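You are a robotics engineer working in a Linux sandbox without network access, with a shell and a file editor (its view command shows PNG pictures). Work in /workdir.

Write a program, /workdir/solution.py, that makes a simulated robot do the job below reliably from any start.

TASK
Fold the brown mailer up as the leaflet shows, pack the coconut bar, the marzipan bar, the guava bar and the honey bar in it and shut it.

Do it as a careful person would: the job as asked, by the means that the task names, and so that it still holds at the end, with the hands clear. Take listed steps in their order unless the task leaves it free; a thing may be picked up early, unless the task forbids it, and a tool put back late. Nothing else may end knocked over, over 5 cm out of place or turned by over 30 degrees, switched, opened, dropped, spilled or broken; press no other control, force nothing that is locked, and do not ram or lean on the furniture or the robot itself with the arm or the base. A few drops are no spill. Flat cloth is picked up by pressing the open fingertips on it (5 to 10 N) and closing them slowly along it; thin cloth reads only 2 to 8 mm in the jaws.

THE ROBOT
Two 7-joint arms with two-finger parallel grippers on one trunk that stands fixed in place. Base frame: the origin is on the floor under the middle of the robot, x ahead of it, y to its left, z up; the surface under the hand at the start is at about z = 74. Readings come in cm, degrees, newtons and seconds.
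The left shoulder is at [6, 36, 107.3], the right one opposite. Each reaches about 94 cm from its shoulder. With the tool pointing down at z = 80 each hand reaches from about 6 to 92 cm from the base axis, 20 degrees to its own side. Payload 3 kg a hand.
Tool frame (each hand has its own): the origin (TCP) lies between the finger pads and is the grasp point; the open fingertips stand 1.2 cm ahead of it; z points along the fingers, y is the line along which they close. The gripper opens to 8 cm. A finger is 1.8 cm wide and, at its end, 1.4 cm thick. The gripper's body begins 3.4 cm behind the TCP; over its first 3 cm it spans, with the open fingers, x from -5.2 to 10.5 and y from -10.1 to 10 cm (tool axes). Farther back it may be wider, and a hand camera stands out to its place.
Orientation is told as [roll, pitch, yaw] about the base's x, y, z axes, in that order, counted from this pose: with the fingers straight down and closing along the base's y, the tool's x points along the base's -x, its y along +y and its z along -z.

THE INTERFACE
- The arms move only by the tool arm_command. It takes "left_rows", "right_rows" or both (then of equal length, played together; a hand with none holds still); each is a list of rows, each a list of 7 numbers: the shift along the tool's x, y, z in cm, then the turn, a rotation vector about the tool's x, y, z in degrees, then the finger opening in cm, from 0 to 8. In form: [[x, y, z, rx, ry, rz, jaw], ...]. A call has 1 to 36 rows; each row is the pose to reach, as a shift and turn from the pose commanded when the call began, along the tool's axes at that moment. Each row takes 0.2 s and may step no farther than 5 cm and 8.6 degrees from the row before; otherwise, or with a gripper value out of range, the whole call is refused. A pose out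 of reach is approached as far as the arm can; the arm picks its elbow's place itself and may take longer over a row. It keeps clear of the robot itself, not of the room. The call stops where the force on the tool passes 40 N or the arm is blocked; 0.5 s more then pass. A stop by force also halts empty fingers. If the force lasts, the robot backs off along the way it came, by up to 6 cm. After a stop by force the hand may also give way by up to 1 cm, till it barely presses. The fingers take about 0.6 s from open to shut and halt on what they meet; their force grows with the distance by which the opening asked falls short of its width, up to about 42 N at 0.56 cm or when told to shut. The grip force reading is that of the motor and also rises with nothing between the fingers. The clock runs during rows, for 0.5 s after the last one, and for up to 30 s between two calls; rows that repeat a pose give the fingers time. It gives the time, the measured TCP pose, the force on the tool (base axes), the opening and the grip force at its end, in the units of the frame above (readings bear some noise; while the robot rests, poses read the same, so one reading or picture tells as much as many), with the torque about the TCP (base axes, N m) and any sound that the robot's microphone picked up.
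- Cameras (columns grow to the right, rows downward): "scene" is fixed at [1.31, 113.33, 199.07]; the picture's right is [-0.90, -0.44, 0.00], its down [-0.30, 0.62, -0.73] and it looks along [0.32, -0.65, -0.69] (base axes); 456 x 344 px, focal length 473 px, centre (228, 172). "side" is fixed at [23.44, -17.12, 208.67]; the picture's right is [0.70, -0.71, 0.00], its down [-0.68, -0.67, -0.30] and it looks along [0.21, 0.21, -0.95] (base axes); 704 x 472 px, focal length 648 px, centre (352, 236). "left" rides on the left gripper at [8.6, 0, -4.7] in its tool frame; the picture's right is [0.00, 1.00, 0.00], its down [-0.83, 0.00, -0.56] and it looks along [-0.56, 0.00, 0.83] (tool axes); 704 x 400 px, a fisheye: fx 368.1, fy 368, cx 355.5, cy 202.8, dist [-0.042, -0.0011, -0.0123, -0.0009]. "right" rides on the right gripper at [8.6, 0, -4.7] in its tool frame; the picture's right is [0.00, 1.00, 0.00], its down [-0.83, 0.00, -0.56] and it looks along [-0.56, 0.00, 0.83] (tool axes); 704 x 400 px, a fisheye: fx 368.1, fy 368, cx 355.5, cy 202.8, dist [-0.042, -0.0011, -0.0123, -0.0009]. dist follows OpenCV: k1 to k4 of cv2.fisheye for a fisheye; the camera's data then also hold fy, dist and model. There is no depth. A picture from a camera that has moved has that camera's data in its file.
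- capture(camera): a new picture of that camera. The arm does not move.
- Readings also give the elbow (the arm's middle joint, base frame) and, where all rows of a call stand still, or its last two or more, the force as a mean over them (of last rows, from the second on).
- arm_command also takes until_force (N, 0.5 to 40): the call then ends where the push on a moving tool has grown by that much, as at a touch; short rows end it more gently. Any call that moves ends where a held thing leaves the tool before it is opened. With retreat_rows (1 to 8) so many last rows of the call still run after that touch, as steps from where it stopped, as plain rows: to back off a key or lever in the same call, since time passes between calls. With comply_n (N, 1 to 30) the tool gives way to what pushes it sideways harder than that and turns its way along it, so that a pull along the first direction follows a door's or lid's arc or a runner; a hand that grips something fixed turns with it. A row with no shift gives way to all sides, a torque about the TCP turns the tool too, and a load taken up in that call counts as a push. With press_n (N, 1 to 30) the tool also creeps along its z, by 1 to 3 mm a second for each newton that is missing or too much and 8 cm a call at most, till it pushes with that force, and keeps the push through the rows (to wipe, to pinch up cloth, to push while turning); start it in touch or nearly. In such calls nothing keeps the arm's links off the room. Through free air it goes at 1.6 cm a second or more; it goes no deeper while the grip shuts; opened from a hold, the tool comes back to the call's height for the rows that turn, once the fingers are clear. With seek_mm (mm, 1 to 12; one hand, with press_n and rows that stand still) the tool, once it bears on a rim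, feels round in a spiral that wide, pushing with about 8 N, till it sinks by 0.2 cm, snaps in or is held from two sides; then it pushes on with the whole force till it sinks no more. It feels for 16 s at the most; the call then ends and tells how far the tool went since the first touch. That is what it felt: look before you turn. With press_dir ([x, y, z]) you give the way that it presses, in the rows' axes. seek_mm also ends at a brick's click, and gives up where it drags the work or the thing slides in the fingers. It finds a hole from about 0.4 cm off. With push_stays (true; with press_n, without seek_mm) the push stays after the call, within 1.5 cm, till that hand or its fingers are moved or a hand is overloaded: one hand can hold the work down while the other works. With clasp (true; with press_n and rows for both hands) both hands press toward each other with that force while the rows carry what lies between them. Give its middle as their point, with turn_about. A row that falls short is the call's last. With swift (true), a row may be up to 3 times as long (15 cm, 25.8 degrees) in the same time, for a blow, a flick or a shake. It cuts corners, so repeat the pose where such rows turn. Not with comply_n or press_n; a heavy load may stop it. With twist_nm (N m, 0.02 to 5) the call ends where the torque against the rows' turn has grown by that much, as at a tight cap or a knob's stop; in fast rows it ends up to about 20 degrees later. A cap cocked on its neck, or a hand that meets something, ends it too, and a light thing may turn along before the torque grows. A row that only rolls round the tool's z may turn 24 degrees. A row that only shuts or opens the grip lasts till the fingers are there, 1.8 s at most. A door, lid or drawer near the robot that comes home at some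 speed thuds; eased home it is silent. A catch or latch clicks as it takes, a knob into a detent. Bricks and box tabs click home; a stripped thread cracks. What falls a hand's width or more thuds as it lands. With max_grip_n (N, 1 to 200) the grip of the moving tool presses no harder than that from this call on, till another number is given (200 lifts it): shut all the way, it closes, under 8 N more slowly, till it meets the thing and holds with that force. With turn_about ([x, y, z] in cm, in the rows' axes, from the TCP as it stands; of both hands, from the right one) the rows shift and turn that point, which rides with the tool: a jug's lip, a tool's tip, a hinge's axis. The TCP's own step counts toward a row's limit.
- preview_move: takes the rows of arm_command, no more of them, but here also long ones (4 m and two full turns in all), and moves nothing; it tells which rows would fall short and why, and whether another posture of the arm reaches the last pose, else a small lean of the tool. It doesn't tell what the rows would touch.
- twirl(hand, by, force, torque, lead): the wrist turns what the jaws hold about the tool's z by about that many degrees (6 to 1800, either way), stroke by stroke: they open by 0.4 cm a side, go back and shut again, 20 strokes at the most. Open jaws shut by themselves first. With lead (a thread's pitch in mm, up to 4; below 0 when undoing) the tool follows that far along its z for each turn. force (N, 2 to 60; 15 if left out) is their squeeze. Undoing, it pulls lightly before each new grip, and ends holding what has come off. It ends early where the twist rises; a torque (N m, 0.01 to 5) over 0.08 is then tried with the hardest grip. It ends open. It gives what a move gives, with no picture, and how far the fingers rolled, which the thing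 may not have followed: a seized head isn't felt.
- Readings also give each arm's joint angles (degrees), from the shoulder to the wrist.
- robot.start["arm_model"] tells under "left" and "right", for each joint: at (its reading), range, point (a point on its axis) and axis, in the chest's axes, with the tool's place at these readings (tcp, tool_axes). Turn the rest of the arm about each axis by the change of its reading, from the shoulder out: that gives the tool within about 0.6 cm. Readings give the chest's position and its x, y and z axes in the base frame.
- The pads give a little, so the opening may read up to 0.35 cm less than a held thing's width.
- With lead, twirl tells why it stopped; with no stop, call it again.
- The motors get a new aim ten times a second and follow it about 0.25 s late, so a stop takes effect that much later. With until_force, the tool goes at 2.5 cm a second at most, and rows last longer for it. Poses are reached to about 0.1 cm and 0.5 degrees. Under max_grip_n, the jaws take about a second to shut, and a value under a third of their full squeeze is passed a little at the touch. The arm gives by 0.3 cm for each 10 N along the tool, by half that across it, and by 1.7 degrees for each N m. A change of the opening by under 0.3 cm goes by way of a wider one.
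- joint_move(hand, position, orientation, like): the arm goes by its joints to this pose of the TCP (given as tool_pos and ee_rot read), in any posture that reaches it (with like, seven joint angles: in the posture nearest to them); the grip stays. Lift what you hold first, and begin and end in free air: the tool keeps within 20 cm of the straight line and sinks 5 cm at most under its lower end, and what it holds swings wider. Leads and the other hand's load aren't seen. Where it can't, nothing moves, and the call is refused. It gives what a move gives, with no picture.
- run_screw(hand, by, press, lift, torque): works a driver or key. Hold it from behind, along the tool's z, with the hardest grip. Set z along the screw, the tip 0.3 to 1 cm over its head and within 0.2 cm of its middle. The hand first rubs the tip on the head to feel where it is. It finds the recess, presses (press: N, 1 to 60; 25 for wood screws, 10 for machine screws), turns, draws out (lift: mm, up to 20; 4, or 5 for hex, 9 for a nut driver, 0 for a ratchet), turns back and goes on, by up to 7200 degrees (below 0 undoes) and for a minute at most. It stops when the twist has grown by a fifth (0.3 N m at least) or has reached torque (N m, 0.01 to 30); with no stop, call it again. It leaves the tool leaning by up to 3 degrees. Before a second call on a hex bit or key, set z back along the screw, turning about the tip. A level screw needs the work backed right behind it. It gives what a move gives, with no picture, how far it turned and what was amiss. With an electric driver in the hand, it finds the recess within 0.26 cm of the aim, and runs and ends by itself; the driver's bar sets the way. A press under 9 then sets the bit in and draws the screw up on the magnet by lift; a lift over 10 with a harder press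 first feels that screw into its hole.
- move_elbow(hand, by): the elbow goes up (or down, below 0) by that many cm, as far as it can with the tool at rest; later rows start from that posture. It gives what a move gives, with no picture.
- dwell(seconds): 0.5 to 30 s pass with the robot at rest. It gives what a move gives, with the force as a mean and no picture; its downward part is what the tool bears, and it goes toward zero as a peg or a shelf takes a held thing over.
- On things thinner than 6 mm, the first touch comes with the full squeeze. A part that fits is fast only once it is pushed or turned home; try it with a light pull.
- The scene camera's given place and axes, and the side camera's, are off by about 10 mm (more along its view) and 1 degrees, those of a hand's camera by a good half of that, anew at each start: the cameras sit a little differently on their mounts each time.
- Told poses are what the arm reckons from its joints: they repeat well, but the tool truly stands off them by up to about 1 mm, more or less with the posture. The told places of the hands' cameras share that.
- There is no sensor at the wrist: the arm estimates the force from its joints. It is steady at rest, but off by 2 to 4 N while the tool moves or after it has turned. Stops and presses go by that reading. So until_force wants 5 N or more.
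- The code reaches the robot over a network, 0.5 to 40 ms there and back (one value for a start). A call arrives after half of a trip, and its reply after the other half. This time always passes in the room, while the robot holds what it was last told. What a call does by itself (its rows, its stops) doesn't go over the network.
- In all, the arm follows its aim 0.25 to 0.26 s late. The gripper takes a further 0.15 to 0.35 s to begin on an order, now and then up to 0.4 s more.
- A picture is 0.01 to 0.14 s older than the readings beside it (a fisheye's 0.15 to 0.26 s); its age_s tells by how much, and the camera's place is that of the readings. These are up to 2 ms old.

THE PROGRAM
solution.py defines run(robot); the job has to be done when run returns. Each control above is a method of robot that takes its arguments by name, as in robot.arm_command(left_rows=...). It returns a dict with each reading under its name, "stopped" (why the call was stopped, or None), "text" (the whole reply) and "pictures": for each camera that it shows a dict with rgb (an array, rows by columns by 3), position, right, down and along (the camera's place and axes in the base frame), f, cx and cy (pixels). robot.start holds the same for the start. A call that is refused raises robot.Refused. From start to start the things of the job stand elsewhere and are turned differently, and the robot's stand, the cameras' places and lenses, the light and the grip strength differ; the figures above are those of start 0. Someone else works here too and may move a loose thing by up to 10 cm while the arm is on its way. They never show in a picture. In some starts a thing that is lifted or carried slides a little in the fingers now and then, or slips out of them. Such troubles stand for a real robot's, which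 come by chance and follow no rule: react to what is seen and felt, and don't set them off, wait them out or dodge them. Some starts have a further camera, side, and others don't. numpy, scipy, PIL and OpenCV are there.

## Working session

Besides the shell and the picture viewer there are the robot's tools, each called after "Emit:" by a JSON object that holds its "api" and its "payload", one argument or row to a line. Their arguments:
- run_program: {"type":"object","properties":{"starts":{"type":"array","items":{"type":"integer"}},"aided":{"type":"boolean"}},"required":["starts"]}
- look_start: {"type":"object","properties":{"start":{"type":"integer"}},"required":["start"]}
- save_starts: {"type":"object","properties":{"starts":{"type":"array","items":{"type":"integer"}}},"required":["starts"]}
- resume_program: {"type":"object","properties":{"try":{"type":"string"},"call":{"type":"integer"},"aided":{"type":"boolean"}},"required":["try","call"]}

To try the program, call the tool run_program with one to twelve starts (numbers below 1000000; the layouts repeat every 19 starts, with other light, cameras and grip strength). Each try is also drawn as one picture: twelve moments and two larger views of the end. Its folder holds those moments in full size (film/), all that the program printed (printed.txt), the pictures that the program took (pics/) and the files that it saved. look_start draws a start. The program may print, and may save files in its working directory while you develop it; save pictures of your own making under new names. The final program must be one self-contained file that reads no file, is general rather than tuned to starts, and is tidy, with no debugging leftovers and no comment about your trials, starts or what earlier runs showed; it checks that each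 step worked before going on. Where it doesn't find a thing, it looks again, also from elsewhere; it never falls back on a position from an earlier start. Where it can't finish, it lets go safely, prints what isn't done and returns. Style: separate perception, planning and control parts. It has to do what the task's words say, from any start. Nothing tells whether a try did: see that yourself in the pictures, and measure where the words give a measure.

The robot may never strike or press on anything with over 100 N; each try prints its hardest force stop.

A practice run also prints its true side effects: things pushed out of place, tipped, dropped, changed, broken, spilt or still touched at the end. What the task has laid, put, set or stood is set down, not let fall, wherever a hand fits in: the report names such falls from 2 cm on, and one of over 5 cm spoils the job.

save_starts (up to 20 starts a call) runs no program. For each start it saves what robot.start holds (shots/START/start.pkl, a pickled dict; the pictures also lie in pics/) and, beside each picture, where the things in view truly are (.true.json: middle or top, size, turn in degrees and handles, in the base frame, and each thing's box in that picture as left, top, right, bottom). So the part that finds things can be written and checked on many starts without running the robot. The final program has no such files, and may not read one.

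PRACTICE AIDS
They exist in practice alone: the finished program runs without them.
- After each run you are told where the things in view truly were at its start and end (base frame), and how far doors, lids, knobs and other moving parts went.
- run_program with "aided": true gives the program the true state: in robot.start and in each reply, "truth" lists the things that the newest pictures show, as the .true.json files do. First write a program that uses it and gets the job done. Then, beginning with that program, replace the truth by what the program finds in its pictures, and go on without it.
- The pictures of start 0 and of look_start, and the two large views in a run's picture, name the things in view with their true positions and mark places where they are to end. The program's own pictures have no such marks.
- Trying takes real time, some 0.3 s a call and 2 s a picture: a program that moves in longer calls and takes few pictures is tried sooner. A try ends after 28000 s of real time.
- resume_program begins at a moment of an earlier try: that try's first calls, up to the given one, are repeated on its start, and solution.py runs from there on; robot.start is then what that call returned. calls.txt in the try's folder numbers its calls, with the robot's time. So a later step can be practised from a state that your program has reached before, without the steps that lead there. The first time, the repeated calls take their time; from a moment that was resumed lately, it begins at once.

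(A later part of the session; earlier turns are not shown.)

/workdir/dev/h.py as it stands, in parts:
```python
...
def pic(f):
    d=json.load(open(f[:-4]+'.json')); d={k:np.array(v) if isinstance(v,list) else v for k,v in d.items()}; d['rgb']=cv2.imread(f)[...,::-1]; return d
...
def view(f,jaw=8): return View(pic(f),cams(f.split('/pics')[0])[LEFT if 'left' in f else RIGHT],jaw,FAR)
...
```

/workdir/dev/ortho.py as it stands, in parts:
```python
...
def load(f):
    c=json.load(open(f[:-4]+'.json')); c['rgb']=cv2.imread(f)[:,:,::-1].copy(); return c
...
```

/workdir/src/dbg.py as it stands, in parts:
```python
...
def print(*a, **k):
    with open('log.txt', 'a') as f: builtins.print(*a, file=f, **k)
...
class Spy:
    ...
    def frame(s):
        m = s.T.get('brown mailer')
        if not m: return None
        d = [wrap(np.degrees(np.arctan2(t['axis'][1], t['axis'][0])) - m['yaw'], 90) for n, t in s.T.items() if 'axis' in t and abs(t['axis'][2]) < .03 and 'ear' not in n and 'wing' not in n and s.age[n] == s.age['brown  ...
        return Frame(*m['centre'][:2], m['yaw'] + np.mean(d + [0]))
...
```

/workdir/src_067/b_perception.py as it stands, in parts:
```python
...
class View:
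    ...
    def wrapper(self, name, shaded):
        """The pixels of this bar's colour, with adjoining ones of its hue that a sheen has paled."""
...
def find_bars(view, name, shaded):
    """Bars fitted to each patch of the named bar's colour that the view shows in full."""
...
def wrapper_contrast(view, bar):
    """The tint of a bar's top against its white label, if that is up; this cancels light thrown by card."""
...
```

Emit:
{"api": "run_program", "payload": {
  "starts": [1017],
  "aided": true
}}

```text
start 1017: the program ran to its end; ended at 220 s after 136 calls; force stops 2, the hardest at 40 N; side effects: none; picture: runs/069_start1017/film.png
truly, at the start (base frame, cm): brown mailer middle [57.2, 4.3, 74.1], turned 108.0 degrees; coconut bar middle [49.8, 42.6, 74.8], turned 175.0 degrees; brown mailer inside top [56.8, 4.2, 74.3], turned 108.0 degrees; marzipan bar middle [38.1, 21.3, 74.8], turned -152.0 degrees; guava bar middle [46.7, -21.7, 74.8], turned -134.0 degrees; honey bar middle [46.1, -34.7, 74.8], turned 118.0 degrees; brown mailer left back ear middle [53.7, -9.1, 74.1], turned to 0.0 degrees (shut 90.0, open 0.0); brown mailer left inner wall middle [62.6, -12.6, 74.1], turned to 0.0 degrees (shut 90.0, open 0.0); brown mailer left lid wing middle [46.0, -10.3, 74.1], turned to 0.0 degrees (shut 90.0, open 0.0); brown mailer left wall top middle [61.8, -10.1, 74.1], turned to 0.0 degrees (shut 90.0, open 0.0); brown mailer right inner wall middle [51.8, 21.3, 74.1], turned to 0.0 degrees (shut 90.0, open 0.0); brown mailer right wall top middle [52.6, 18.7, 74.1], turned to 0.0 degrees (shut 90.0, open 0.0); brown mailer left outer wall middle [61.0, -7.4, 74.1], turned to -0.0 degrees (shut 90.0, open 0.0);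 brown mailer right outer wall middle [53.4, 16.0, 74.1], turned to -0.0 degrees (shut 90.0, open 0.0); brown mailer right back ear middle [46.5, 13.2, 74.1], turned to 0.0 degrees (shut 90.0, open 0.0); brown mailer right front ear middle [60.7, 17.7, 74.1], turned to -0.0 degrees (shut 90.0, open 0.0)
truly, at the end (base frame, cm): brown mailer middle [37.9, -1.1, 74.2], turned -90.0 degrees; coconut bar middle [49.8, 42.6, 74.8], turned 175.0 degrees; brown mailer inside top [38.3, -1.1, 74.3], turned -90.0 degrees; marzipan bar middle [40.2, 33.0, 74.8], turned 180.0 degrees; guava bar middle [56.1, -33.0, 74.8], turned 180.0 degrees; honey bar middle [46.1, -34.7, 74.8], turned 118.0 degrees; brown mailer right wall top middle [37.9, -16.2, 74.2], turned to 0.5 degrees (shut 90.0, open 0.0); brown mailer right inner wall middle [38.0, -18.9, 74.2], turned to -0.0 degrees (shut 90.0, open 0.0); brown mailer left wall top middle [37.8, 14.0, 74.2], turned to 0.4 degrees (shut 90.0, open 0.0); brown mailer left inner wall middle [37.8, 16.7, 74.2], turned to 0.0 degrees (shut 90.0, open 0.0); brown mailer left back ear middle [45.3, 10.6, 74.2], turned to 0.5 degrees (shut 90.0, open 0.0); brown mailer right back ear middle [45.4, -12.8, 74.2], turned to 0.8 degrees (shut 90.0, open 0.0); brown mailer right outer wall middle [37.9, -13.4, 74.2], turned to 0.3 degrees (shut 90.0, open 0.0); brown mailer left outer wall middle [37.8, 11.2, 74.2], turned to 0.2 degrees (shut 90.0, open 0.0); brown mailer right front ear middle [31.3, -12.8, 76.0], turned to 1.0 degrees (shut 90.0, open 0.0); brown mailer left front ear middle [31.2, 10.6, 75.9], turned to 0.4 degrees (shut 90.0, open 0.0)
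truly, parts that move: brown mailer left back ear turns from 90 (shut) to 0 (open) degrees: 0 at the start, 0 to 0.5 on the way, 0.5 at the end; brown mailer left inner wall turns from 90 (shut) to 0 (open) degrees: 0 at the start, 0 to 0 on the way, 0 at the end; brown mailer left lid wing turns from 90 (shut) to 0 (open) degrees: 0 at the start, 0 to 0.5 on the way, 0.5 at the end; brown mailer left wall top turns from 90 (shut) to 0 (open) degrees: 0 at the start, 0 to 0.4 on the way, 0.4 at the end; brown mailer right inner wall turns from 90 (shut) to 0 (open) degrees: 0 at the start, 0 to 0 on the way, -0 at the end; brown mailer right wall top turns from 90 (shut) to 0 (open) degrees: 0 at the start, 0 to 1.2 on the way, 0.5 at the end; brown mailer left outer wall turns from 90 (shut) to 0 (open) degrees: -0 at the start, -0 to 0.3 on the way, 0.2 at the end; brown mailer right outer wall turns from 90 (shut) to 0 (open) degrees: -0 at the start, -0 to 0.9 on the way, 0.3 at the end
```

```bash
cd /workdir && tail -n 32 runs/069_start1017/joints.txt | head -20 | cut -c1-520
```

```text
87 arm_command left[47.5,15.1,97.3][0.2,-0.1,-90.0][-19.4,-8.9,46.2,141.6,9.1,44.6,-70.0] right[47.6,-17.0,97.2][0.0,-0.5,90.0][22.6,-7.2,1.7,143.2,0.9,43.8,-66.3] []
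88 joint_move left[47.5,15.1,97.3][0.2,-0.1,-90.0][3.1,-6.7,23.6,141.8,3.9,44.2,-66.2] right[47.6,-17.1,97.2][-0.1,-0.5,89.9][22.6,-7.2,1.7,143.2,0.9,43.8,-66.2] []
89 joint_move left[47.5,15.2,97.3][0.2,-0.1,-89.9][3.0,-6.8,23.7,141.8,3.9,44.2,-66.2] right[47.6,-17.0,97.2][-0.1,-0.5,90.0][9.3,-7.4,15.1,143.1,3.5,43.8,-68.1] []
92 arm_command left[57.0,8.8,82.8][-16.2,-18.1,-47.1][-0.8,28.8,26.8,126.2,28.5,20.6,-53.9] right[47.7,-9.2,82.7][15.8,-18.1,47.4][7.6,18.7,24.9,140.4,52.2,16.0,-69.2] []
95 arm_command left[57.0,8.8,77.2][-15.7,-18.0,-47.7][0.3,37.3,25.9,123.9,27.7,14.8,-56.3] right[47.8,-9.1,77.2][16.2,-18.2,47.3][3.4,29.8,29.4,136.9,55.3,8.7,-76.2] []
96 arm_command left[57.0,8.8,75.9][-15.7,-18.6,-47.7][-0.3,39.5,26.5,123.3,27.8,13.0,-57.6] right[47.7,-9.2,75.9][16.2,-18.2,47.5][2.6,32.6,30.3,136.0,56.0,6.8,-78.1] []
97 arm_command left[46.0,12.0,76.2][-14.9,-18.7,-47.9][-15.0,34.8,42.5,144.4,34.2,-1.4,-64.6] right[54.3,-6.3,76.0][15.6,-17.8,47.4][12.4,36.3,19.0,124.2,44.6,14.0,-65.8] []
98 arm_command left[43.6,11.9,83.6][-15.9,-18.2,-47.2][-26.6,18.7,56.9,151.3,39.6,8.8,-61.3] right[54.9,-5.2,83.7][16.3,-18.1,47.1][14.8,25.5,16.3,126.3,40.5,22.1,-57.7] []
99 arm_command left[47.9,16.0,97.0][-0.2,-0.3,-89.7][-25.2,-9.0,50.7,141.6,10.4,44.7,-72.0] right[47.9,-16.3,97.1][0.0,0.0,89.9][17.4,-6.1,7.7,142.0,1.2,44.1,-65.7] []
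100 joint_move left[47.9,16.0,97.0][-0.2,-0.3,-89.6][-0.3,-6.5,25.7,141.8,4.6,44.2,-67.6] right[47.9,-16.3,97.1][0.0,0.0,89.9][17.4,-6.1,7.7,141.9,1.2,44.1,-65.7] []
103 arm_command left[49.3,13.1,82.7][-15.8,-17.9,-47.5][-1.8,18.7,28.4,141.1,47.0,17.5,-69.9] right[38.3,-7.0,82.8][16.1,-18.2,47.5][24.0,11.7,20.8,149.0,77.1,13.5,-81.1] []
106 arm_command left[49.3,13.1,77.3][-15.9,-18.4,-47.5][-3.9,29.5,30.8,138.1,50.6,9.8,-77.4] right[38.4,-7.1,77.2][16.1,-18.3,47.5][22.6,23.4,21.9,142.4,93.5,9.4,-100.8] []
107 arm_command left[49.3,13.0,75.9][-16.2,-18.4,-47.4][-4.3,32.4,31.1,137.0,50.8,8.4,-78.6] right[38.5,-6.9,75.9][16.0,-18.4,47.6][23.0,26.4,21.4,140.2,98.0,8.7,-105.9] []
108 arm_command left[41.1,11.0,75.9][-15.8,-18.2,-47.4][-14.9,36.1,49.7,146.3,61.4,-6.1,-85.6] right[42.2,-11.6,75.8][15.7,-17.8,47.4][19.0,25.4,16.8,141.3,86.0,12.4,-101.0] []
109 arm_command left[41.0,11.0,83.8][-16.2,-18.0,-47.3][-11.2,11.8,47.4,151.9,60.9,12.7,-74.3] right[42.2,-11.6,83.7][15.8,-17.7,47.3][21.0,9.5,13.9,149.4,66.6,18.5,-78.7] []
110 arm_command left[47.5,16.1,97.2][-0.4,-0.3,-89.9][-12.3,-8.3,37.9,142.1,7.8,44.9,-70.1] right[47.5,-15.9,97.3][-0.1,0.0,89.6][18.5,-6.8,7.4,142.4,1.2,44.2,-64.7] []
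111 joint_move left[47.5,16.1,97.2][-0.4,-0.3,-89.8][-0.7,-7.2,26.3,142.2,5.2,44.7,-68.1] right[47.4,-15.9,97.3][-0.1,-0.1,89.6][18.5,-6.8,7.4,142.4,1.2,44.2,-64.7] []
114 arm_command left[42.0,11.4,82.8][-15.9,-18.1,-47.7][5.1,12.4,30.2,149.4,65.9,14.8,-79.8] right[41.7,-11.3,82.7][16.0,-18.0,47.6][20.6,11.3,15.4,149.0,70.6,17.5,-82.4] []
117 arm_command left[42.0,11.3,77.2][-15.9,-18.0,-47.2][2.8,25.6,33.1,143.8,77.6,6.6,-94.9] right[41.8,-11.3,77.2][16.0,-18.0,47.6][18.8,22.5,17.6,143.3,83.7,13.1,-97.8] []
118 arm_command left[42.0,11.4,75.8][-15.9,-18.5,-47.3][1.0,29.2,34.6,141.7,82.7,4.5,-101.9] right[41.8,-11.2,75.8][15.9,-18.0,47.6][20.3,25.2,16.2,141.4,87.6,12.8,-102.0] []
```

```bash
cd /workdir && tail -n 12 runs/069_start1017/joints.txt | cut -c1-420; python3 - <<'E'
import pickle
s=pickle.load(open('/workdir/shots/10/start.pkl','rb'))
for h in('left','right'):
    m=s['arm_model'][h]
    print(h,[j['range'] for j in m['joints']] if 'joints' in m else m.keys())
E
ls runs/068_start1017/pics | tail -6; cat dev/kin.py | head -70
```

```text
119 arm_command left[36.9,10.3,75.8][-15.7,-18.6,-47.3][4.7,28.1,36.2,142.7,107.9,3.1,-122.0] right[37.0,-12.4,75.8][15.7,-18.2,47.7][20.9,22.3,18.2,146.7,102.6,12.3,-114.7] []
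120 arm_command left[36.8,10.3,83.8][-16.2,-18.2,-47.6][-2.5,7.3,44.9,155.2,76.0,13.2,-82.5] right[36.8,-12.5,83.7][15.9,-18.3,47.5][20.0,4.2,19.9,156.7,78.9,17.1,-86.6] []
121 arm_command left[43.0,15.2,97.2][0.0,-0.4,-90.2][-8.9,-16.2,38.9,148.7,14.9,44.8,-72.0] right[42.9,-17.0,97.2][0.0,-0.1,89.9][9.8,-15.0,17.9,150.5,6.7,44.0,-67.6] []
122 joint_move left[43.0,15.1,97.2][0.1,-0.4,-90.2][9.7,-13.5,20.0,149.0,7.1,43.7,-66.2] right[42.9,-17.0,97.2][0.0,-0.1,89.8][9.8,-15.0,17.9,150.5,6.7,44.0,-67.6] []
125 arm_command left[25.1,-1.1,82.8][0.3,-22.0,-0.1][-40.1,-25.6,116.2,157.1,9.1,7.1,70.3] right[40.1,-0.2,83.6][-15.3,-21.0,-166.9][16.9,21.9,23.5,130.0,21.3,43.5,-167.7] []
128 arm_command left[25.4,-1.1,74.1][-0.3,-21.9,0.2][-67.0,-36.8,144.3,151.9,11.6,-6.2,72.1] right[36.9,-0.1,77.3][-15.8,-21.2,-167.2][17.9,29.3,24.7,133.1,22.6,33.0,-169.3] []
129 arm_command left[25.4,-1.1,74.1][-0.3,-21.9,0.2][-67.0,-36.8,144.2,151.9,11.6,-6.1,72.1] right[36.9,-0.1,75.8][-15.8,-20.7,-166.6][18.2,31.8,24.3,132.5,21.6,30.9,-169.8] []
130 arm_command left[31.9,-1.1,78.8][0.0,-29.8,0.1][-59.2,-38.5,130.2,151.3,10.7,-4.5,68.8] right[37.3,-0.1,75.8][-15.5,-20.3,-166.8][18.6,31.8,23.9,132.2,21.1,30.6,-169.4] []
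131 arm_command left[25.2,-1.1,82.8][-0.1,-22.2,0.2][-40.2,-26.0,116.6,157.1,10.8,6.5,69.3] right[37.3,-0.1,75.8][-15.5,-20.3,-166.8][18.6,31.8,23.9,132.2,21.1,30.6,-169.4] []
132 arm_command left[25.2,-1.1,82.7][0.0,-22.3,0.2][-40.2,-26.1,116.7,157.1,10.9,6.5,69.4] right[39.9,-0.2,83.7][-15.6,-20.7,-166.8][16.4,21.6,24.2,130.6,21.5,43.0,-168.0] []
133 arm_command left[31.4,18.9,89.2][-0.1,-0.2,0.2][7.6,-24.0,34.0,171.8,26.2,30.9,16.7] right[41.5,-23.2,89.2][-0.2,-0.3,90.2][10.5,-8.7,10.1,160.4,3.6,27.9,-72.9] []
134 arm_command left[42.7,14.9,97.1][-0.3,0.3,-90.0][13.5,-13.2,16.7,148.9,5.2,44.3,-64.0] right[42.7,-17.1,97.2][-0.2,0.1,89.9][14.0,-15.1,13.7,151.1,4.9,43.6,-66.3] []
left dict_keys(['at', 'range', 'point', 'axis', 'slides', 'tcp', 'tool_axes'])
right dict_keys(['at', 'range', 'point', 'axis', 'slides', 'tcp', 'tool_axes'])
156_right.json
156_right.png
158_left.json
158_left.png
159_right.json
159_right.png
import sys; sys.path.insert(0,'/workdir/dev')
from lib1 import *
from builtins import print
MODEL = pickle.load(open('/workdir/shots/0/start.pkl','rb'))['arm_model']
M_ = {h: {k: np.array(v, float) for k, v in m.items()} for h, m in MODEL.items()}
def rod(u, a):
    K = np.array([[0,-u[2],u[1]],[u[2],0,-u[0]],[-u[1],u[0],0]]); return np.eye(3)+np.sin(a)*K+(1-np.cos(a))*K@K
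for m in M_.values(): m['axis'] /= np.linalg.norm(m['axis'],axis=1)[:,None]
Z = V(0,0,107.31)
def fk(h, q):
    m = M_[h]; T = np.eye(3); t = np.zeros(3); pts = []; ax = []
    for a0, a, p, u in zip(m['at'], q, m['point'], m['axis']):
        pts.append(T @ p + t); ax.append(T @ u); Q = rod(u, np.radians(a - a0)); t = t + T @ (p - Q @ p); T = T @ Q
    return np.array(pts) + Z, np.array(ax), T @ m['tcp'] + t + Z, T @ m['tool_axes'].T
def ik(h, q, p, R, it=8, null=0):
    q = np.array(q, float); lo, hi = M_[h]['range'].T
    for _ in range(it):
        P, A, t, Q = fk(h, q); E = R @ Q.T; w = V(E[2,1]-E[1,2], E[0,2]-E[2,0], E[1,0]-E[0,1])/2
        e = np.r_[(p - t) / 30, w]
        if np.abs(e).max() < 3e-4: break
        J = np.r_[np.cross(A, t - P).T / 30, A.T]
        for k in range(2):
            dq = np.degrees(J.T @ np.linalg.solve(J @ J.T + 1e-4 * np.eye(6), e))
            bad = ((q + dq < lo) & (q <= lo + .01)) | ((q + dq > hi) & (q >= hi - .01))
            if not bad.any(): break
            J[:, bad] = 0
        q = np.clip(q + dq * min(1, 20 / np.abs(dq).max()), lo, hi)
    return q, np.abs(e).max() * 30
def follow(h, q, p, R, n=12):
    _, _, p0, Q = fk(h, q); a, b = split(Q, h), split(R, h)
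    for f in np.linspace(0, 1, n + 1)[1:]: q, e = ik(h, q, p0 + (p - p0) * f, join(a + (b - a) * f))
    return q, e
def spheres(h, q, side=-1, par=(9.5, 3.5, 4.5, 4.5, 6)):
    P, A, t, R = fk(h, q); S = []; off, rp, r6, r7, r5 = par
    for d in np.arange(13, 26, 3): S.append([*(t - R[:, 2] * d), r7])
    for d in (0, 4): S.append([*(P[5] + side * A[5] * d), r6])
    S.append([*((P[5] + t - R[:, 2] * 20.7) / 2), r6])
    for d, o, r in ((0, off, rp), (4, off, rp), (8, off-.5, rp), (12, off - 2, rp), (17, off * .45, 5), (22, 0, r5), (27, 0, r5), (33, 0, r5)): S.append([*(P[5] - A[4] * d + side * A[5] * o), r])
    for d in (-6, 6): S.append([*(P[3] + A[3] * d), 6.5])
    return np.array(S)
def gap(a, b): return (np.linalg.norm(a[:, None, :3] - b[None, :, :3], axis=2) - a[:, None, 3] - b[None, :, 3]).min()
if __name__ == '__main__':
    ql=[17.8, 21.1, 21.6, 115.1, 7.4, 61.8, 36.9]; qr=[-8.4, 29.0, 36.3, 145.6, 59.2, 4.3, -128.1]
    print(fk('left',ql)[2], fk('right',qr)[2], M_['left']['axis'].round(1), M_['left']['range'])
    o=pickle.load(open('/workdir/runs/016_start0/probe.pkl','rb')); F = Frame(48, 6, -90, 88); D=[(ql,qr)]
    for x in o:
        if x[6] is not None and x[6]<30:
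            q,e=follow('right',M_['right']['at'],*F.at((x[6]+.5,x[4],x[5]),x[2],x[3])[:2]); D.append((x[8],q))
    for sl in (1,-1):
        for sr in (1,-1):
            g=np.array([gap(spheres('left',a,sl),spheres('right',b,sr)) for a,b in D]); print(sl,sr,len(g),g[0].round(1),np.percentile(g,[0,10,50,90,100]).round(1))
```

```bash
cd /workdir && cat > solution.py <<'E'
def run(robot):
    print(robot.start['text'][:1500])
E
python3 - <<'E'
import pickle
s=pickle.load(open('/workdir/shots/10/start.pkl','rb'))
for h in('left','right'): print(s['arm_model'][h]['range'])
E
```

```text
[[-164.0, 164.0], [-99.0, 99.0], [-164.0, 164.0], [6.0, 174.0], [-164.0, 164.0], [-33.0, 179.0], [-209.0, 119.0]]
[[-164.0, 164.0], [-99.0, 99.0], [-164.0, 164.0], [6.0, 174.0], [-164.0, 164.0], [-33.0, 179.0], [-209.0, 119.0]]
```

Emit:
{"api": "resume_program", "payload": {
  "try": "068_start1017",
  "call": 135
}}

```text
start 1017: the program ran to its end; ended at 206 s after 0 calls; force stops 3, the hardest at 40 N; side effects: parcel right side is still touched; parcel left side is still touched; picture: runs/070_start1017/film.png
truly, at the start (base frame, cm): brown mailer middle [57.2, 4.3, 74.1], turned 108.0 degrees; coconut bar middle [49.8, 42.6, 74.8], turned 175.0 degrees; brown mailer inside top [56.8, 4.2, 74.3], turned 108.0 degrees; marzipan bar middle [38.1, 21.3, 74.8], turned -152.0 degrees; guava bar middle [46.7, -21.7, 74.8], turned -134.0 degrees; honey bar middle [46.1, -34.7, 74.8], turned 118.0 degrees; brown mailer left back ear middle [53.7, -9.1, 74.1], turned to 0.0 degrees (shut 90.0, open 0.0); brown mailer left inner wall middle [62.6, -12.6, 74.1], turned to 0.0 degrees (shut 90.0, open 0.0); brown mailer left lid wing middle [46.0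, -10.3, 74.1], turned to 0.0 degrees (shut 90.0, open 0.0); brown mailer left wall top middle [61.8, -10.1, 74.1], turned to 0.0 degrees (shut 90.0, open 0.0); brown mailer right inner wall middle [51.8, 21.3, 74.1], turned to 0.0 degrees (shut 90.0, open 0.0); brown mailer right wall top middle [52.6, 18.7, 74.1], turned to 0.0 degrees (shut 90.0, open 0.0); brown mailer left outer wall middle [61.0, -7.4, 74.1], turned to -0.0 degrees (shut 90.0, open 0.0); brown mailer right outer wall middle [53.4, 16.0, 74.1], turned to -0.0 degrees (shut 90.0, open 0.0); brown mailer right back ear middle [46.5, 13.2, 74.1], turned to 0.0 degrees (shut 90.0, open 0.0); brown mailer right front ear middle [60.7, 17.7, 74.1], turned to -0.0 degrees (shut 90.0, open 0.0)
truly, at the end (base frame, cm): brown mailer middle [37.8, -0.9, 74.1], turned -90.0 degrees; coconut bar middle [49.8, 42.6, 74.8], turned 175.0 degrees; brown mailer inside top [38.2, -0.9, 74.3], turned -90.0 degrees; marzipan bar middle [40.2, 33.1, 74.8], turned -180.0 degrees; guava bar middle [56.1, -32.9, 74.8], turned 180.0 degrees; honey bar middle [46.1, -34.7, 74.8], turned 118.0 degrees; brown mailer right outer wall middle [37.7, -13.2, 74.1], turned to -0.0 degrees (shut 90.0, open 0.0); brown mailer left outer wall middle [37.8, 11.4, 74.1], turned to 0.0 degrees (shut 90.0, open 0.0); brown mailer right wall top middle [37.7, -16.0, 74.2], turned to 0.9 degrees (shut 90.0, open 0.0); brown mailer left wall top middle [37.8, 14.1, 74.2], turned to 0.9 degrees (shut 90.0, open 0.0); brown mailer right inner wall middle [37.7, -18.7, 74.2], turned to -0.0 degrees (shut 90.0, open 0.0); brown mailer left front ear middle [30.3, 10.8, 74.2], turned to 0.2 degrees (shut 90.0, open 0.0); brown mailer right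 front ear middle [30.3, -12.6, 74.2], turned to 1.1 degrees (shut 90.0, open 0.0); brown mailer left inner wall middle [37.8, 16.8, 74.2], turned to -0.0 degrees (shut 90.0, open 0.0); brown mailer right back ear middle [45.2, -12.7, 74.2], turned to 0.4 degrees (shut 90.0, open 0.0); brown mailer left back ear middle [45.2, 10.7, 74.2], turned to 0.4 degrees (shut 90.0, open 0.0)
truly, parts that move: brown mailer left back ear turns from 90 (shut) to 0 (open) degrees: 0 at the start, 0 to 0.4 on the way, 0.4 at the end; brown mailer left inner wall turns from 90 (shut) to 0 (open) degrees: 0 at the start, 0 to 0 on the way, -0 at the end; brown mailer left lid wing turns from 90 (shut) to 0 (open) degrees: 0 at the start, 0 to 0.4 on the way, 0.4 at the end; brown mailer left wall top turns from 90 (shut) to 0 (open) degrees: 0 at the start, 0 to 0.9 on the way, 0.9 at the end; brown mailer right inner wall turns from 90 (shut) to 0 (open) degrees: 0 at the start, 0 to 0 on the way, -0 at the end; brown mailer right wall top turns from 90 (shut) to 0 (open) degrees: 0 at the start, 0 to 1.4 on the way, 0.9 at the end; brown mailer left outer wall turns from 90 (shut) to 0 (open) degrees: -0 at the start, -0 to 0.1 on the way, 0 at the end; brown mailer right outer wall turns from 90 (shut) to 0 (open) degrees: -0 at the start, -0 to 0.2 on the way, -0 at the end
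clock: 205.8
left_tool_pos: [36.41, 9.96, 75.89]
left_ee_rot: [-15.8, -18.3, -47.5]
left_force: [1.6, 0.0, 0.9]
left_moment: [-0.07, -0.12, -0.12]
left_gripper_width: 0.0
left_finger_force: 34.7
left_joint angles: [-0.9, 31.0, 42.1, 141.4, 111.7, -0.8, -127.5]
left_elbow: [27.59, 30.79, 131.21]
right_tool_pos: [37.13, -12.63, 75.83]
right_ee_rot: [15.9, -18.6, 47.5]
right_force: [4.0, 6.4, 8.4]
right_moment: [-0.4, 0.18, 0.06]
right_gripper_width: 0.0
right_finger_force: 34.5
right_joint angles: [17.0, 22.8, 21.3, 146.5, 103.3, 11.5, -116.4]
right_elbow: [23.61, -27.49, 133.51]
left joints allow a turn about the tool's z of: [90.0, -310.0]
right joints allow a turn about the tool's z of: [310.0, -90.0]
chest position: [-0.01, 0.02, 107.29]
chest axes: [[1.0, 0.0, 0.0], [0.0, 1.0, -0.0001], [0.0, 0.0001, 1.0]]
stops so far: 3, the hardest at 40 N
```

View /workdir/runs/068_start1010/film.png

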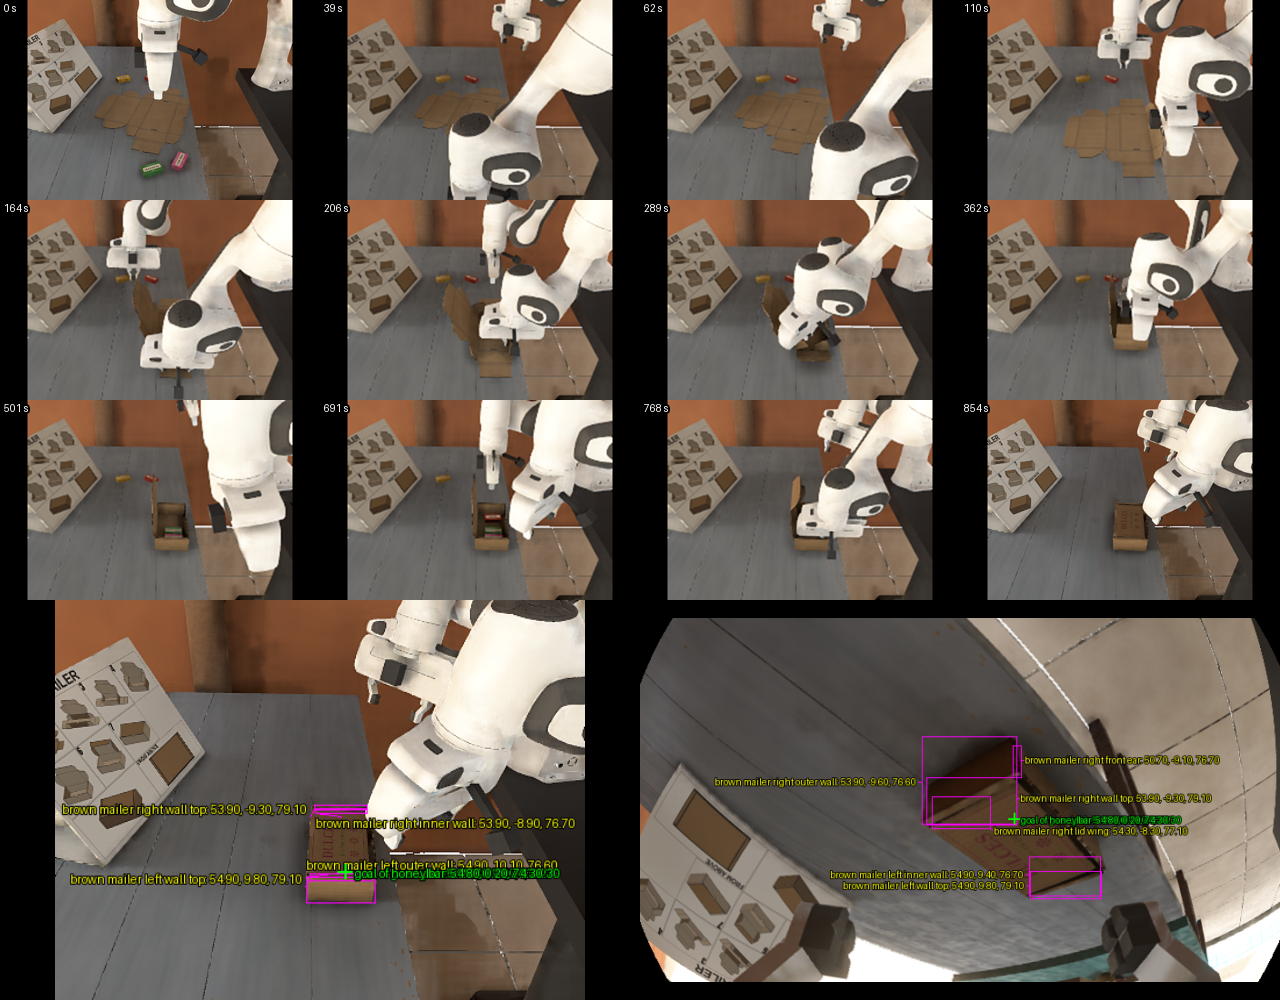

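```bash
cd /workdir && sed -n 290,400p runs/068_start1010/calls.txt | awk '{printf "%s:%s:%s ", $1,$2,substr($4,1,1)}'; echo; ls runs/068_start1010/pics/*.png | xargs -n1 basename | tr '\n' ' '; cat dev/mont.py
```

```text
290:549.7:c 291:552.4:a 292:552.4:c 293:552.4:c 294:556.1:a 295:561.5:a 296:561.5:c 297:564.1:a 298:564.1:c 299:564.1:c 300:567.9:a 301:573.0:a 302:573.0:c 303:575.6:a 304:575.6:c 305:575.7:c 306:579.4:a 307:584.5:a 308:584.5:c 309:587.1:a 310:587.1:c 311:587.2:c 312:590.9:a 313:596.0:a 314:596.0:c 315:598.7:a 316:598.7:c 317:598.7:c 318:602.6:a 319:607.7:a 320:607.7:c 321:610.4:a 322:610.4:c 323:610.4:c 324:612.0:a 325:614.7:a 326:615.8:j 327:615.8:c 328:615.9:c 329:620.2:a 330:625.5:a 331:625.5:c 332:628.1:a 333:628.1:c 334:628.2:c 335:631.9:a 336:637.0:a 337:637.0:c 338:639.7:a 339:639.7:c 340:639.7:c 341:643.4:a 342:648.5:a 343:648.6:c 344:651.2:a 345:651.2:c 346:651.2:c 347:655.0:a 348:660.3:a 349:660.4:c 350:663.0:a 351:663.0:c 352:663.1:c 353:666.8:a 354:671.9:a 355:671.9:c 356:673.4:a 357:675.9:a 358:678.4:a 359:679.3:a 360:683.6:a 361:686.1:a 362:687.6:a 363:689.3:a 364:691.4:a 365:691.4:c 366:691.5:c 367:691.7:c 368:694.4:a 369:695.5:j 370:695.6:c 371:695.6:c 372:699.3:a 373:704.4:a 374:704.5:c 375:705.9:a 376:708.4:a 377:710.7:a 378:711.6:a 379:716.9:a 380:719.0:a 381:721.4:a 382:722.9:a 383:725.0:a 384:725.0:c 385:725.1:c 386:725.4:c 387:728.1:a 388:728.1:c 389:728.2:c 390:731.7:a 391:731.7:c 392:731.8:c 393:733.1:a 394:734.4:a 395:735.1:a 396:738.6:a 397:743.7:a 398:747.4:a 399:749.8:a 400:749.8:c 
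000_left.png 000_right.png 000_scene.png 000_side.png 002_left.png 003_right.png 006_left.png 007_right.png 009_left.png 010_right.png 013_left.png 014_right.png 016_left.png 017_right.png 022_left.png 033_left.png 038_left.png 049_left.png 053_left.png 054_right.png 056_left.png 057_right.png 066_left.png 067_right.png 070_left.png 071_right.png 082_left.png 083_right.png 086_left.png 087_right.png 104_left.png 105_right.png 107_left.png 108_right.png 116_left.png 117_right.png 119_left.png 120_right.png 138_right.png 148_right.png 167_left.png 177_left.png 179_left.png 188_right.png 213_right.png 219_left.png 246_left.png 247_right.png 251_left.png 262_left.png 263_right.png 264_left.png 267_left.png 268_right.png 271_left.png 282_left.png 283_right.png 284_left.png 286_left.png 287_right.png 291_right.png 293_left.png 294_right.png 297_right.png 299_left.png 300_right.png 303_right.png 306_left.png 307_right.png 310_right.png 312_left.png 313_right.png 316_right.png 318_left.png 319_right.png 323_right.png 325_left.png 326_right.png 329_left.png 330_right.png 333_right.png 335_left.png 336_right.png 340_right.png 342_left.png 343_right.png 346_right.png 348_left.png 349_right.png 352_right.png 355_left.png 356_right.png 359_right.png 361_left.png 362_right.png 365_right.png 367_left.png 368_right.png 372_left.png 373_right.png 377_right.png 379_left.png 380_right.png 383_right.png 385_left.png 386_right.png 389_right.png 391_left.png 392_right.png 396_right.png 398_left.png 399_right.png 402_right.png 413_left.png 414_right.png 415_right.png 418_left.png 419_right.png 422_right.png 432_left.png 433_right.png 434_right.png 437_left.png 438_right.png 440_left.png 441_right.png 449_right.png 457_right.png 461_left.png 462_right.png 472_left.png 477_left.png 478_right.png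 480_left.png 481_right.png 493_left.png 494_right.png 500_left.png 501_right.png #!/usr/bin/env python3
# usage: mont.py out cols width files...   (hand camera pictures are turned by 180 deg)
import sys,cv2,numpy as np,os
out,cols,w=sys.argv[1],int(sys.argv[2]),int(sys.argv[3]); ims=[]
for f in sys.argv[4:]:
    im=cv2.imread(f)
    if f.endswith(('_left.png','_right.png')): im=im[::-1,::-1]
    im=cv2.resize(im,(w,int(im.shape[0]*w/im.shape[1])),interpolation=cv2.INTER_AREA if w<im.shape[1] else cv2.INTER_CUBIC)
    cv2.putText(im,os.path.basename(f)[:-4],(5,16),0,.5,(0,255,255),1); ims.append(im)
h=max(i.shape[0] for i in ims); ims=[np.pad(i,((0,h-i.shape[0]),(0,0),(0,0))) for i in ims]
while len(ims)%cols: ims.append(ims[0]*0)
cv2.imwrite(out,np.vstack([np.hstack(ims[i:i+cols]) for i in range(0,len(ims),cols)]))
```

```bash
cd /workdir && P=runs/068_start1010/pics; python3 dev/mont.py v/m1.png 2 600 $P/291_right.png $P/294_right.png $P/396_right.png $P/402_right.png; ls runs/068_start1008/pics/*.png | xargs -n1 basename | tail -n 135 | sed 's/.png//; s/_left/l/; s/_right/r/' | tr '\n' ' '; cat dev/bv.py; cat dev/bt.py; cat $P/291_right.json
```

```text
288l 290l 291r 295l 305l 306r 307l 310l 311r 314r 325l 326r 327r 330l 331r 334r 345l 346r 347r 349l 350r 352l 353r 355l 356r 358l 359r 361l 362r 364l 365r 368l 369r 371l 372r 376l 377r 380r 382l 383r 385l 386r 388l 389r 391l 392r 395l 396r 398l 399r 401l 402r 404l 405r 410l 411r 414r 416l 417r 419l 421r 423l 424r 426l 427r 429l 430r 432l 433r 435l 436r 438l 439r 442l 443r 445l 446r 447r 449l 450r 453l 454r 456l 457r 459l 460r 462l 463r 465l 466r 468l 469r 471l 472r 476l 477r 479l 480r 481r 483l 484r 486l 487r 490l 491r 493l 494r 496l 497r 499l 500r 502l 503r 505l 506r 511l 512r 513r 515l 516r 519l 520r 528r 535r 540l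 541r 551l 556l 557r 559l 560r 574l 575r 580l 581r # bv.py pic... : bars found, zoomed on the picture's middle
exec(open('/workdir/dev/h.py').read())
ims=[]
for f in sys.argv[1:]:
    v=view(f); im=np.ascontiguousarray(v.picture['rgb'][...,::-1]); im=np.clip(im*1.4,0,255).astype(np.uint8)
    for n in BAR_TINTS:
        m=v.wrapper(n,True); im[m&~ndimage.binary_erosion(m)]=255
        b=find_bar([v],n,Frame(47,0,-90)) or find_bar([v],n)
        if b:
            print(f[-13:],n,b.frame.xy,round(b.frame.yaw),b.size,round(b.misfit,2))
            cv2.polylines(im,[(v.project(b.frame.world(b.size*[[-.5,-.5,1],[.5,-.5,1],[.5,.5,1],[-.5,.5,1]]))*8).astype(np.int32)],True,(255,255,0),1,cv2.LINE_AA,3)
    ims.append(im[::-1,::-1])
if len(ims)%2 and len(ims)>1: ims.append(0*ims[0])
cv2.imwrite('/workdir/v/o.png',np.vstack([np.hstack(ims[i:i+2]) for i in range(0,len(ims),2)]))
# bar finder check: survey pictures (truth = start places) and pack-phase pictures (truth = place before or after packing)
exec(open('/workdir/dev/h.py').read())
import re,collections,multiprocessing
def truth(i):
    T={}
    for f in glob.glob(f'/workdir/shots/{i}/**/*.true.json',recursive=True):
        d=json.load(open(f))
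        for t in d if isinstance(d,list) else d.get('things',d):
            if t['name'].endswith(' bar'): T[t['name'][:-4]]=vec(*t['centre'][:2])
    return T
def one(R):
    T=truth(int(R.split('start')[1])%19); c=collections.Counter(); bad=[]
    P=sorted(f for f in glob.glob(R+'/pics/*.png') if re.search('left|right',f))
    for f in P[2:8]:
        v=view(f)
        for n in BAR_TINTS:
            b=find_bar([v],n)
            if b:
                ok=np.linalg.norm(b.frame.xy-T[n])<2; c['survey',n,bool(ok)]+=1
                if not ok: bad.append((f[14:],n,b.frame.xy.round().tolist()))
    if os.path.exists(R+'/state15.pkl'):
        d=pickle.load(open(R+'/state15.pkl','rb'))[2]; box=Frame(*d['box']); d0=pickle.load(open(R+'/state11.pkl','rb'))[2]
        for f in P[8:]:
            p=json.load(open(f[:-4]+'.json')); x,y,z=box.local(p['position'])
            if abs(abs(x)-9)<1.5 and abs(y+8.1)<1.5 and abs(z-20.9)<1.5:
                v=view(f)
                for n in BAR_TINTS:
                    b=find_bar([v],n,box)
                    if b:
                        ok=min(np.linalg.norm(b.frame.xy-e['bars'][n][0][:2]) for e in(d,d0))<1.2; c['box',n,bool(ok)]+=1
                        if not ok: bad.append((f[14:],n,box.local(b.frame.origin)[:2].round().tolist(),round(float(b.misfit),2)))
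    return c,bad
with multiprocessing.Pool() as p: res=p.map(one,sorted(sum([glob.glob(f'/workdir/runs/{b}_*') for b in sys.argv[1:]],[])))
C=sum((c for c,_ in res),collections.Counter())
for k in('survey','box'): print(k,*[f'{n}:{C[k,n,True]}/{C[k,n,False]}' for n in BAR_TINTS])
for _,b in res:
    for x in b[:2]: print(*x)
{"position": [55.06, -29.63, 85.41], "right": [0.672, 0.7405, -0.0049], "down": [0.6131, -0.5526, 0.5647], "along": [0.4155, -0.3825, -0.8252], "f": 368.1, "cx": 355.5, "cy": 202.8, "fy": 368.0, "dist": [-0.042, -0.0011, -0.0123, -0.0009], "model": "fisheye", "age_s": 0.195}
```

View /workdir/v/m1.png

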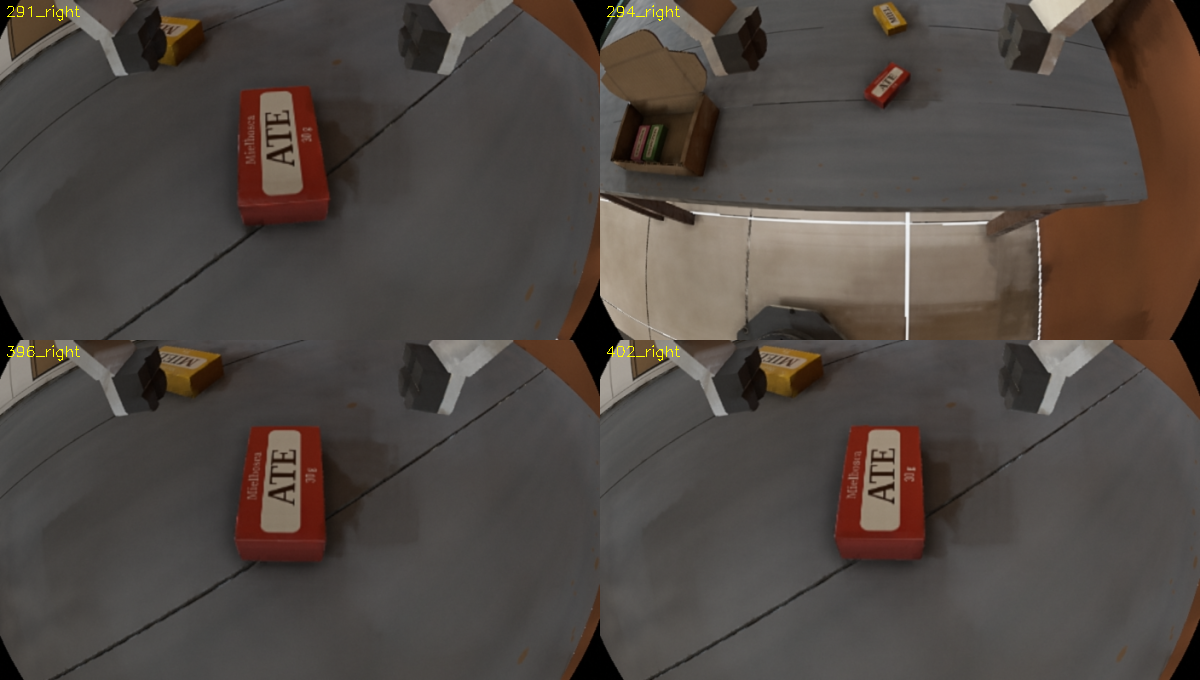

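```bash
cd /workdir && cat dev/h.py; cat > dev/bd.py <<'E'
# bd.py name pic... : why a bar is (not) found
exec(open('/workdir/dev/h.py').read())
n=sys.argv[1]; shaded=int(sys.argv[2]); ims=[]
for f in sys.argv[3:]:
    v=view(f); im=np.clip(v.picture['rgb'][...,::-1]*1.5,0,255).astype(np.uint8).copy()
    m=v.wrapper(n,shaded); im[m&~ndimage.binary_erosion(m)]=255
    for b in find_bars(v,n,shaded):
        c=wrapper_contrast(v,b); print(f[-13:],b.frame.xy.round(1),round(b.frame.yaw),b.size,round(b.misfit,2),c.round(2),round(np.degrees(np.arctan2(c[1],c[0]))))
    ims.append(im[::-1,::-1])
if len(ims)%2: ims.append(0*ims[0])
cv2.imwrite('/workdir/v/o.png',np.vstack([np.hstack(ims[i:i+2]) for i in range(0,len(ims),2)]))
E
P=runs/068_start1010/pics; Q=runs/068_start1008/pics; python3 dev/bd.py guava 0 $P/291_right.png $P/402_right.png; cp v/o.png v/o1.png; python3 dev/bd.py honey 1 $Q/347_right.png $Q/447_right.png $Q/481_right.png $Q/513_right.png; python3 -c "
import cv2,numpy as np
cv2.imwrite('v/o2.png',np.vstack([cv2.imread('v/o1.png'),cv2.imread('v/o.png')]))"
```

```text
import pickle,time,sys,json,glob,os
for f in 'a_geometry','b_perception','c_planning','d_control': exec(open(f'/workdir/src/{f}.py').read())
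np.set_printoptions(precision=2,suppress=True,linewidth=200)
FAR=Pose(vec(0,0,5000),np.eye(3),0)
def pic(f):
    d=json.load(open(f[:-4]+'.json')); d={k:np.array(v) if isinstance(v,list) else v for k,v in d.items()}; d['rgb']=cv2.imread(f)[...,::-1]; return d
FRESH={LEFT:Camera(),RIGHT:Camera()}
def cams(run):
    if not glob.glob(run+"/state*.pkl"): return FRESH
    f=sorted(glob.glob(run+'/state*.pkl'))[0]; out={}
    for s,(m,g) in pickle.load(open(f,'rb'))[2]['cams'].items(): c=Camera(); c.mount,c.grey=m,g; out[s]=c
    return out
def view(f,jaw=8): return View(pic(f),cams(f.split('/pics')[0])[LEFT if 'left' in f else RIGHT],jaw,FAR)
def look(f):
    vs,fr,folds,changed,F,fo=pickle.load(open(f,'rb')); V=[]
    for p,m,g,*u in vs:
        c=Camera(); c.mount,c.grey=m,g; V.append(View({**p,'rgb':cv2.imdecode(p['rgb'],1)},c,8,FAR))
        if u: V[-1].usable=np.unpackbits(u[0]).reshape(400,704)>0
    return V,Mailer(Frame(*fr),folds),changed,F and Mailer(Frame(*F),fo)
def draw(v,*Ms):
    im=np.ascontiguousarray(v.picture['rgb'][...,::-1])
    im[~v.usable]=im[~v.usable]//2
    for M,c in zip(Ms,((255,255,0),(0,255,0))):
        for o in np.split(v.project(M.rims()[0]),RIM_ENDS): cv2.polylines(im,[(o*8).round().astype(np.int32)],True,c,1,cv2.LINE_AA,3)
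    return im[::-1,::-1]
291_right.png [ 61.5 -34.6] -36 [6.  3.2 1.7] 0.08 [1.15 0.41] 19
402_right.png [ 61.5 -34.7] -37 [6.  3.2 1.7] 0.12 [1.12 0.38] 19
347_right.png [47.9 -0.7] -5 [6.  3.2 1.7] 0.22 [0.19 1.16] 81
347_right.png [49.5 12.8] 4 [6.  3.2 1.7] 0.79 [0.58 0.79] 54
347_right.png [45.2  2.8] 94 [6.  3.2 1.7] 0.91 [ 0.41 -0.21] -27
347_right.png [50.3  2.1] 62 [6.  3.2 1.7] 0.81 [0.12 0.25] 64
447_right.png [47.8  0.5] -28 [6.  3.2 1.7] 0.63 [-0.09 -0.3 ] -107
447_right.png [49.8 12.7] 3 [6.  3.2 1.7] 0.82 [0.54 0.77] 55
447_right.png [50.3  2.3] 66 [6.  3.2 1.7] 0.72 [0.15 0.23] 57
481_right.png [48.   0.5] -17 [6.  3.2 1.7] 0.56 [-0.14 -0.46] -107
481_right.png [49.7 12.6] 3 [6.  3.2 1.7] 0.81 [0.55 0.79] 55
481_right.png [50.1  2. ] 61 [6.  3.2 1.7] 0.78 [0.02 0.29] 86
481_right.png [48.3  0.8] 89 [6.  3.2 1.7] 0.58 [0.17 0.47] 70
513_right.png [47.9 -1.3] 1 [6.  3.2 1.7] 0.08 [0.2  1.23] 81
513_right.png [49.8 12.7] 2 [6.  3.2 1.7] 0.79 [0.57 0.8 ] 55
513_right.png [45.2  2.5] 83 [6.  3.2 1.7] 0.78 [ 0.48 -0.13] -16
513_right.png [50.9  2.1] 85 [6.  3.2 1.7] 0.89 [0.22 0.09] 22
```

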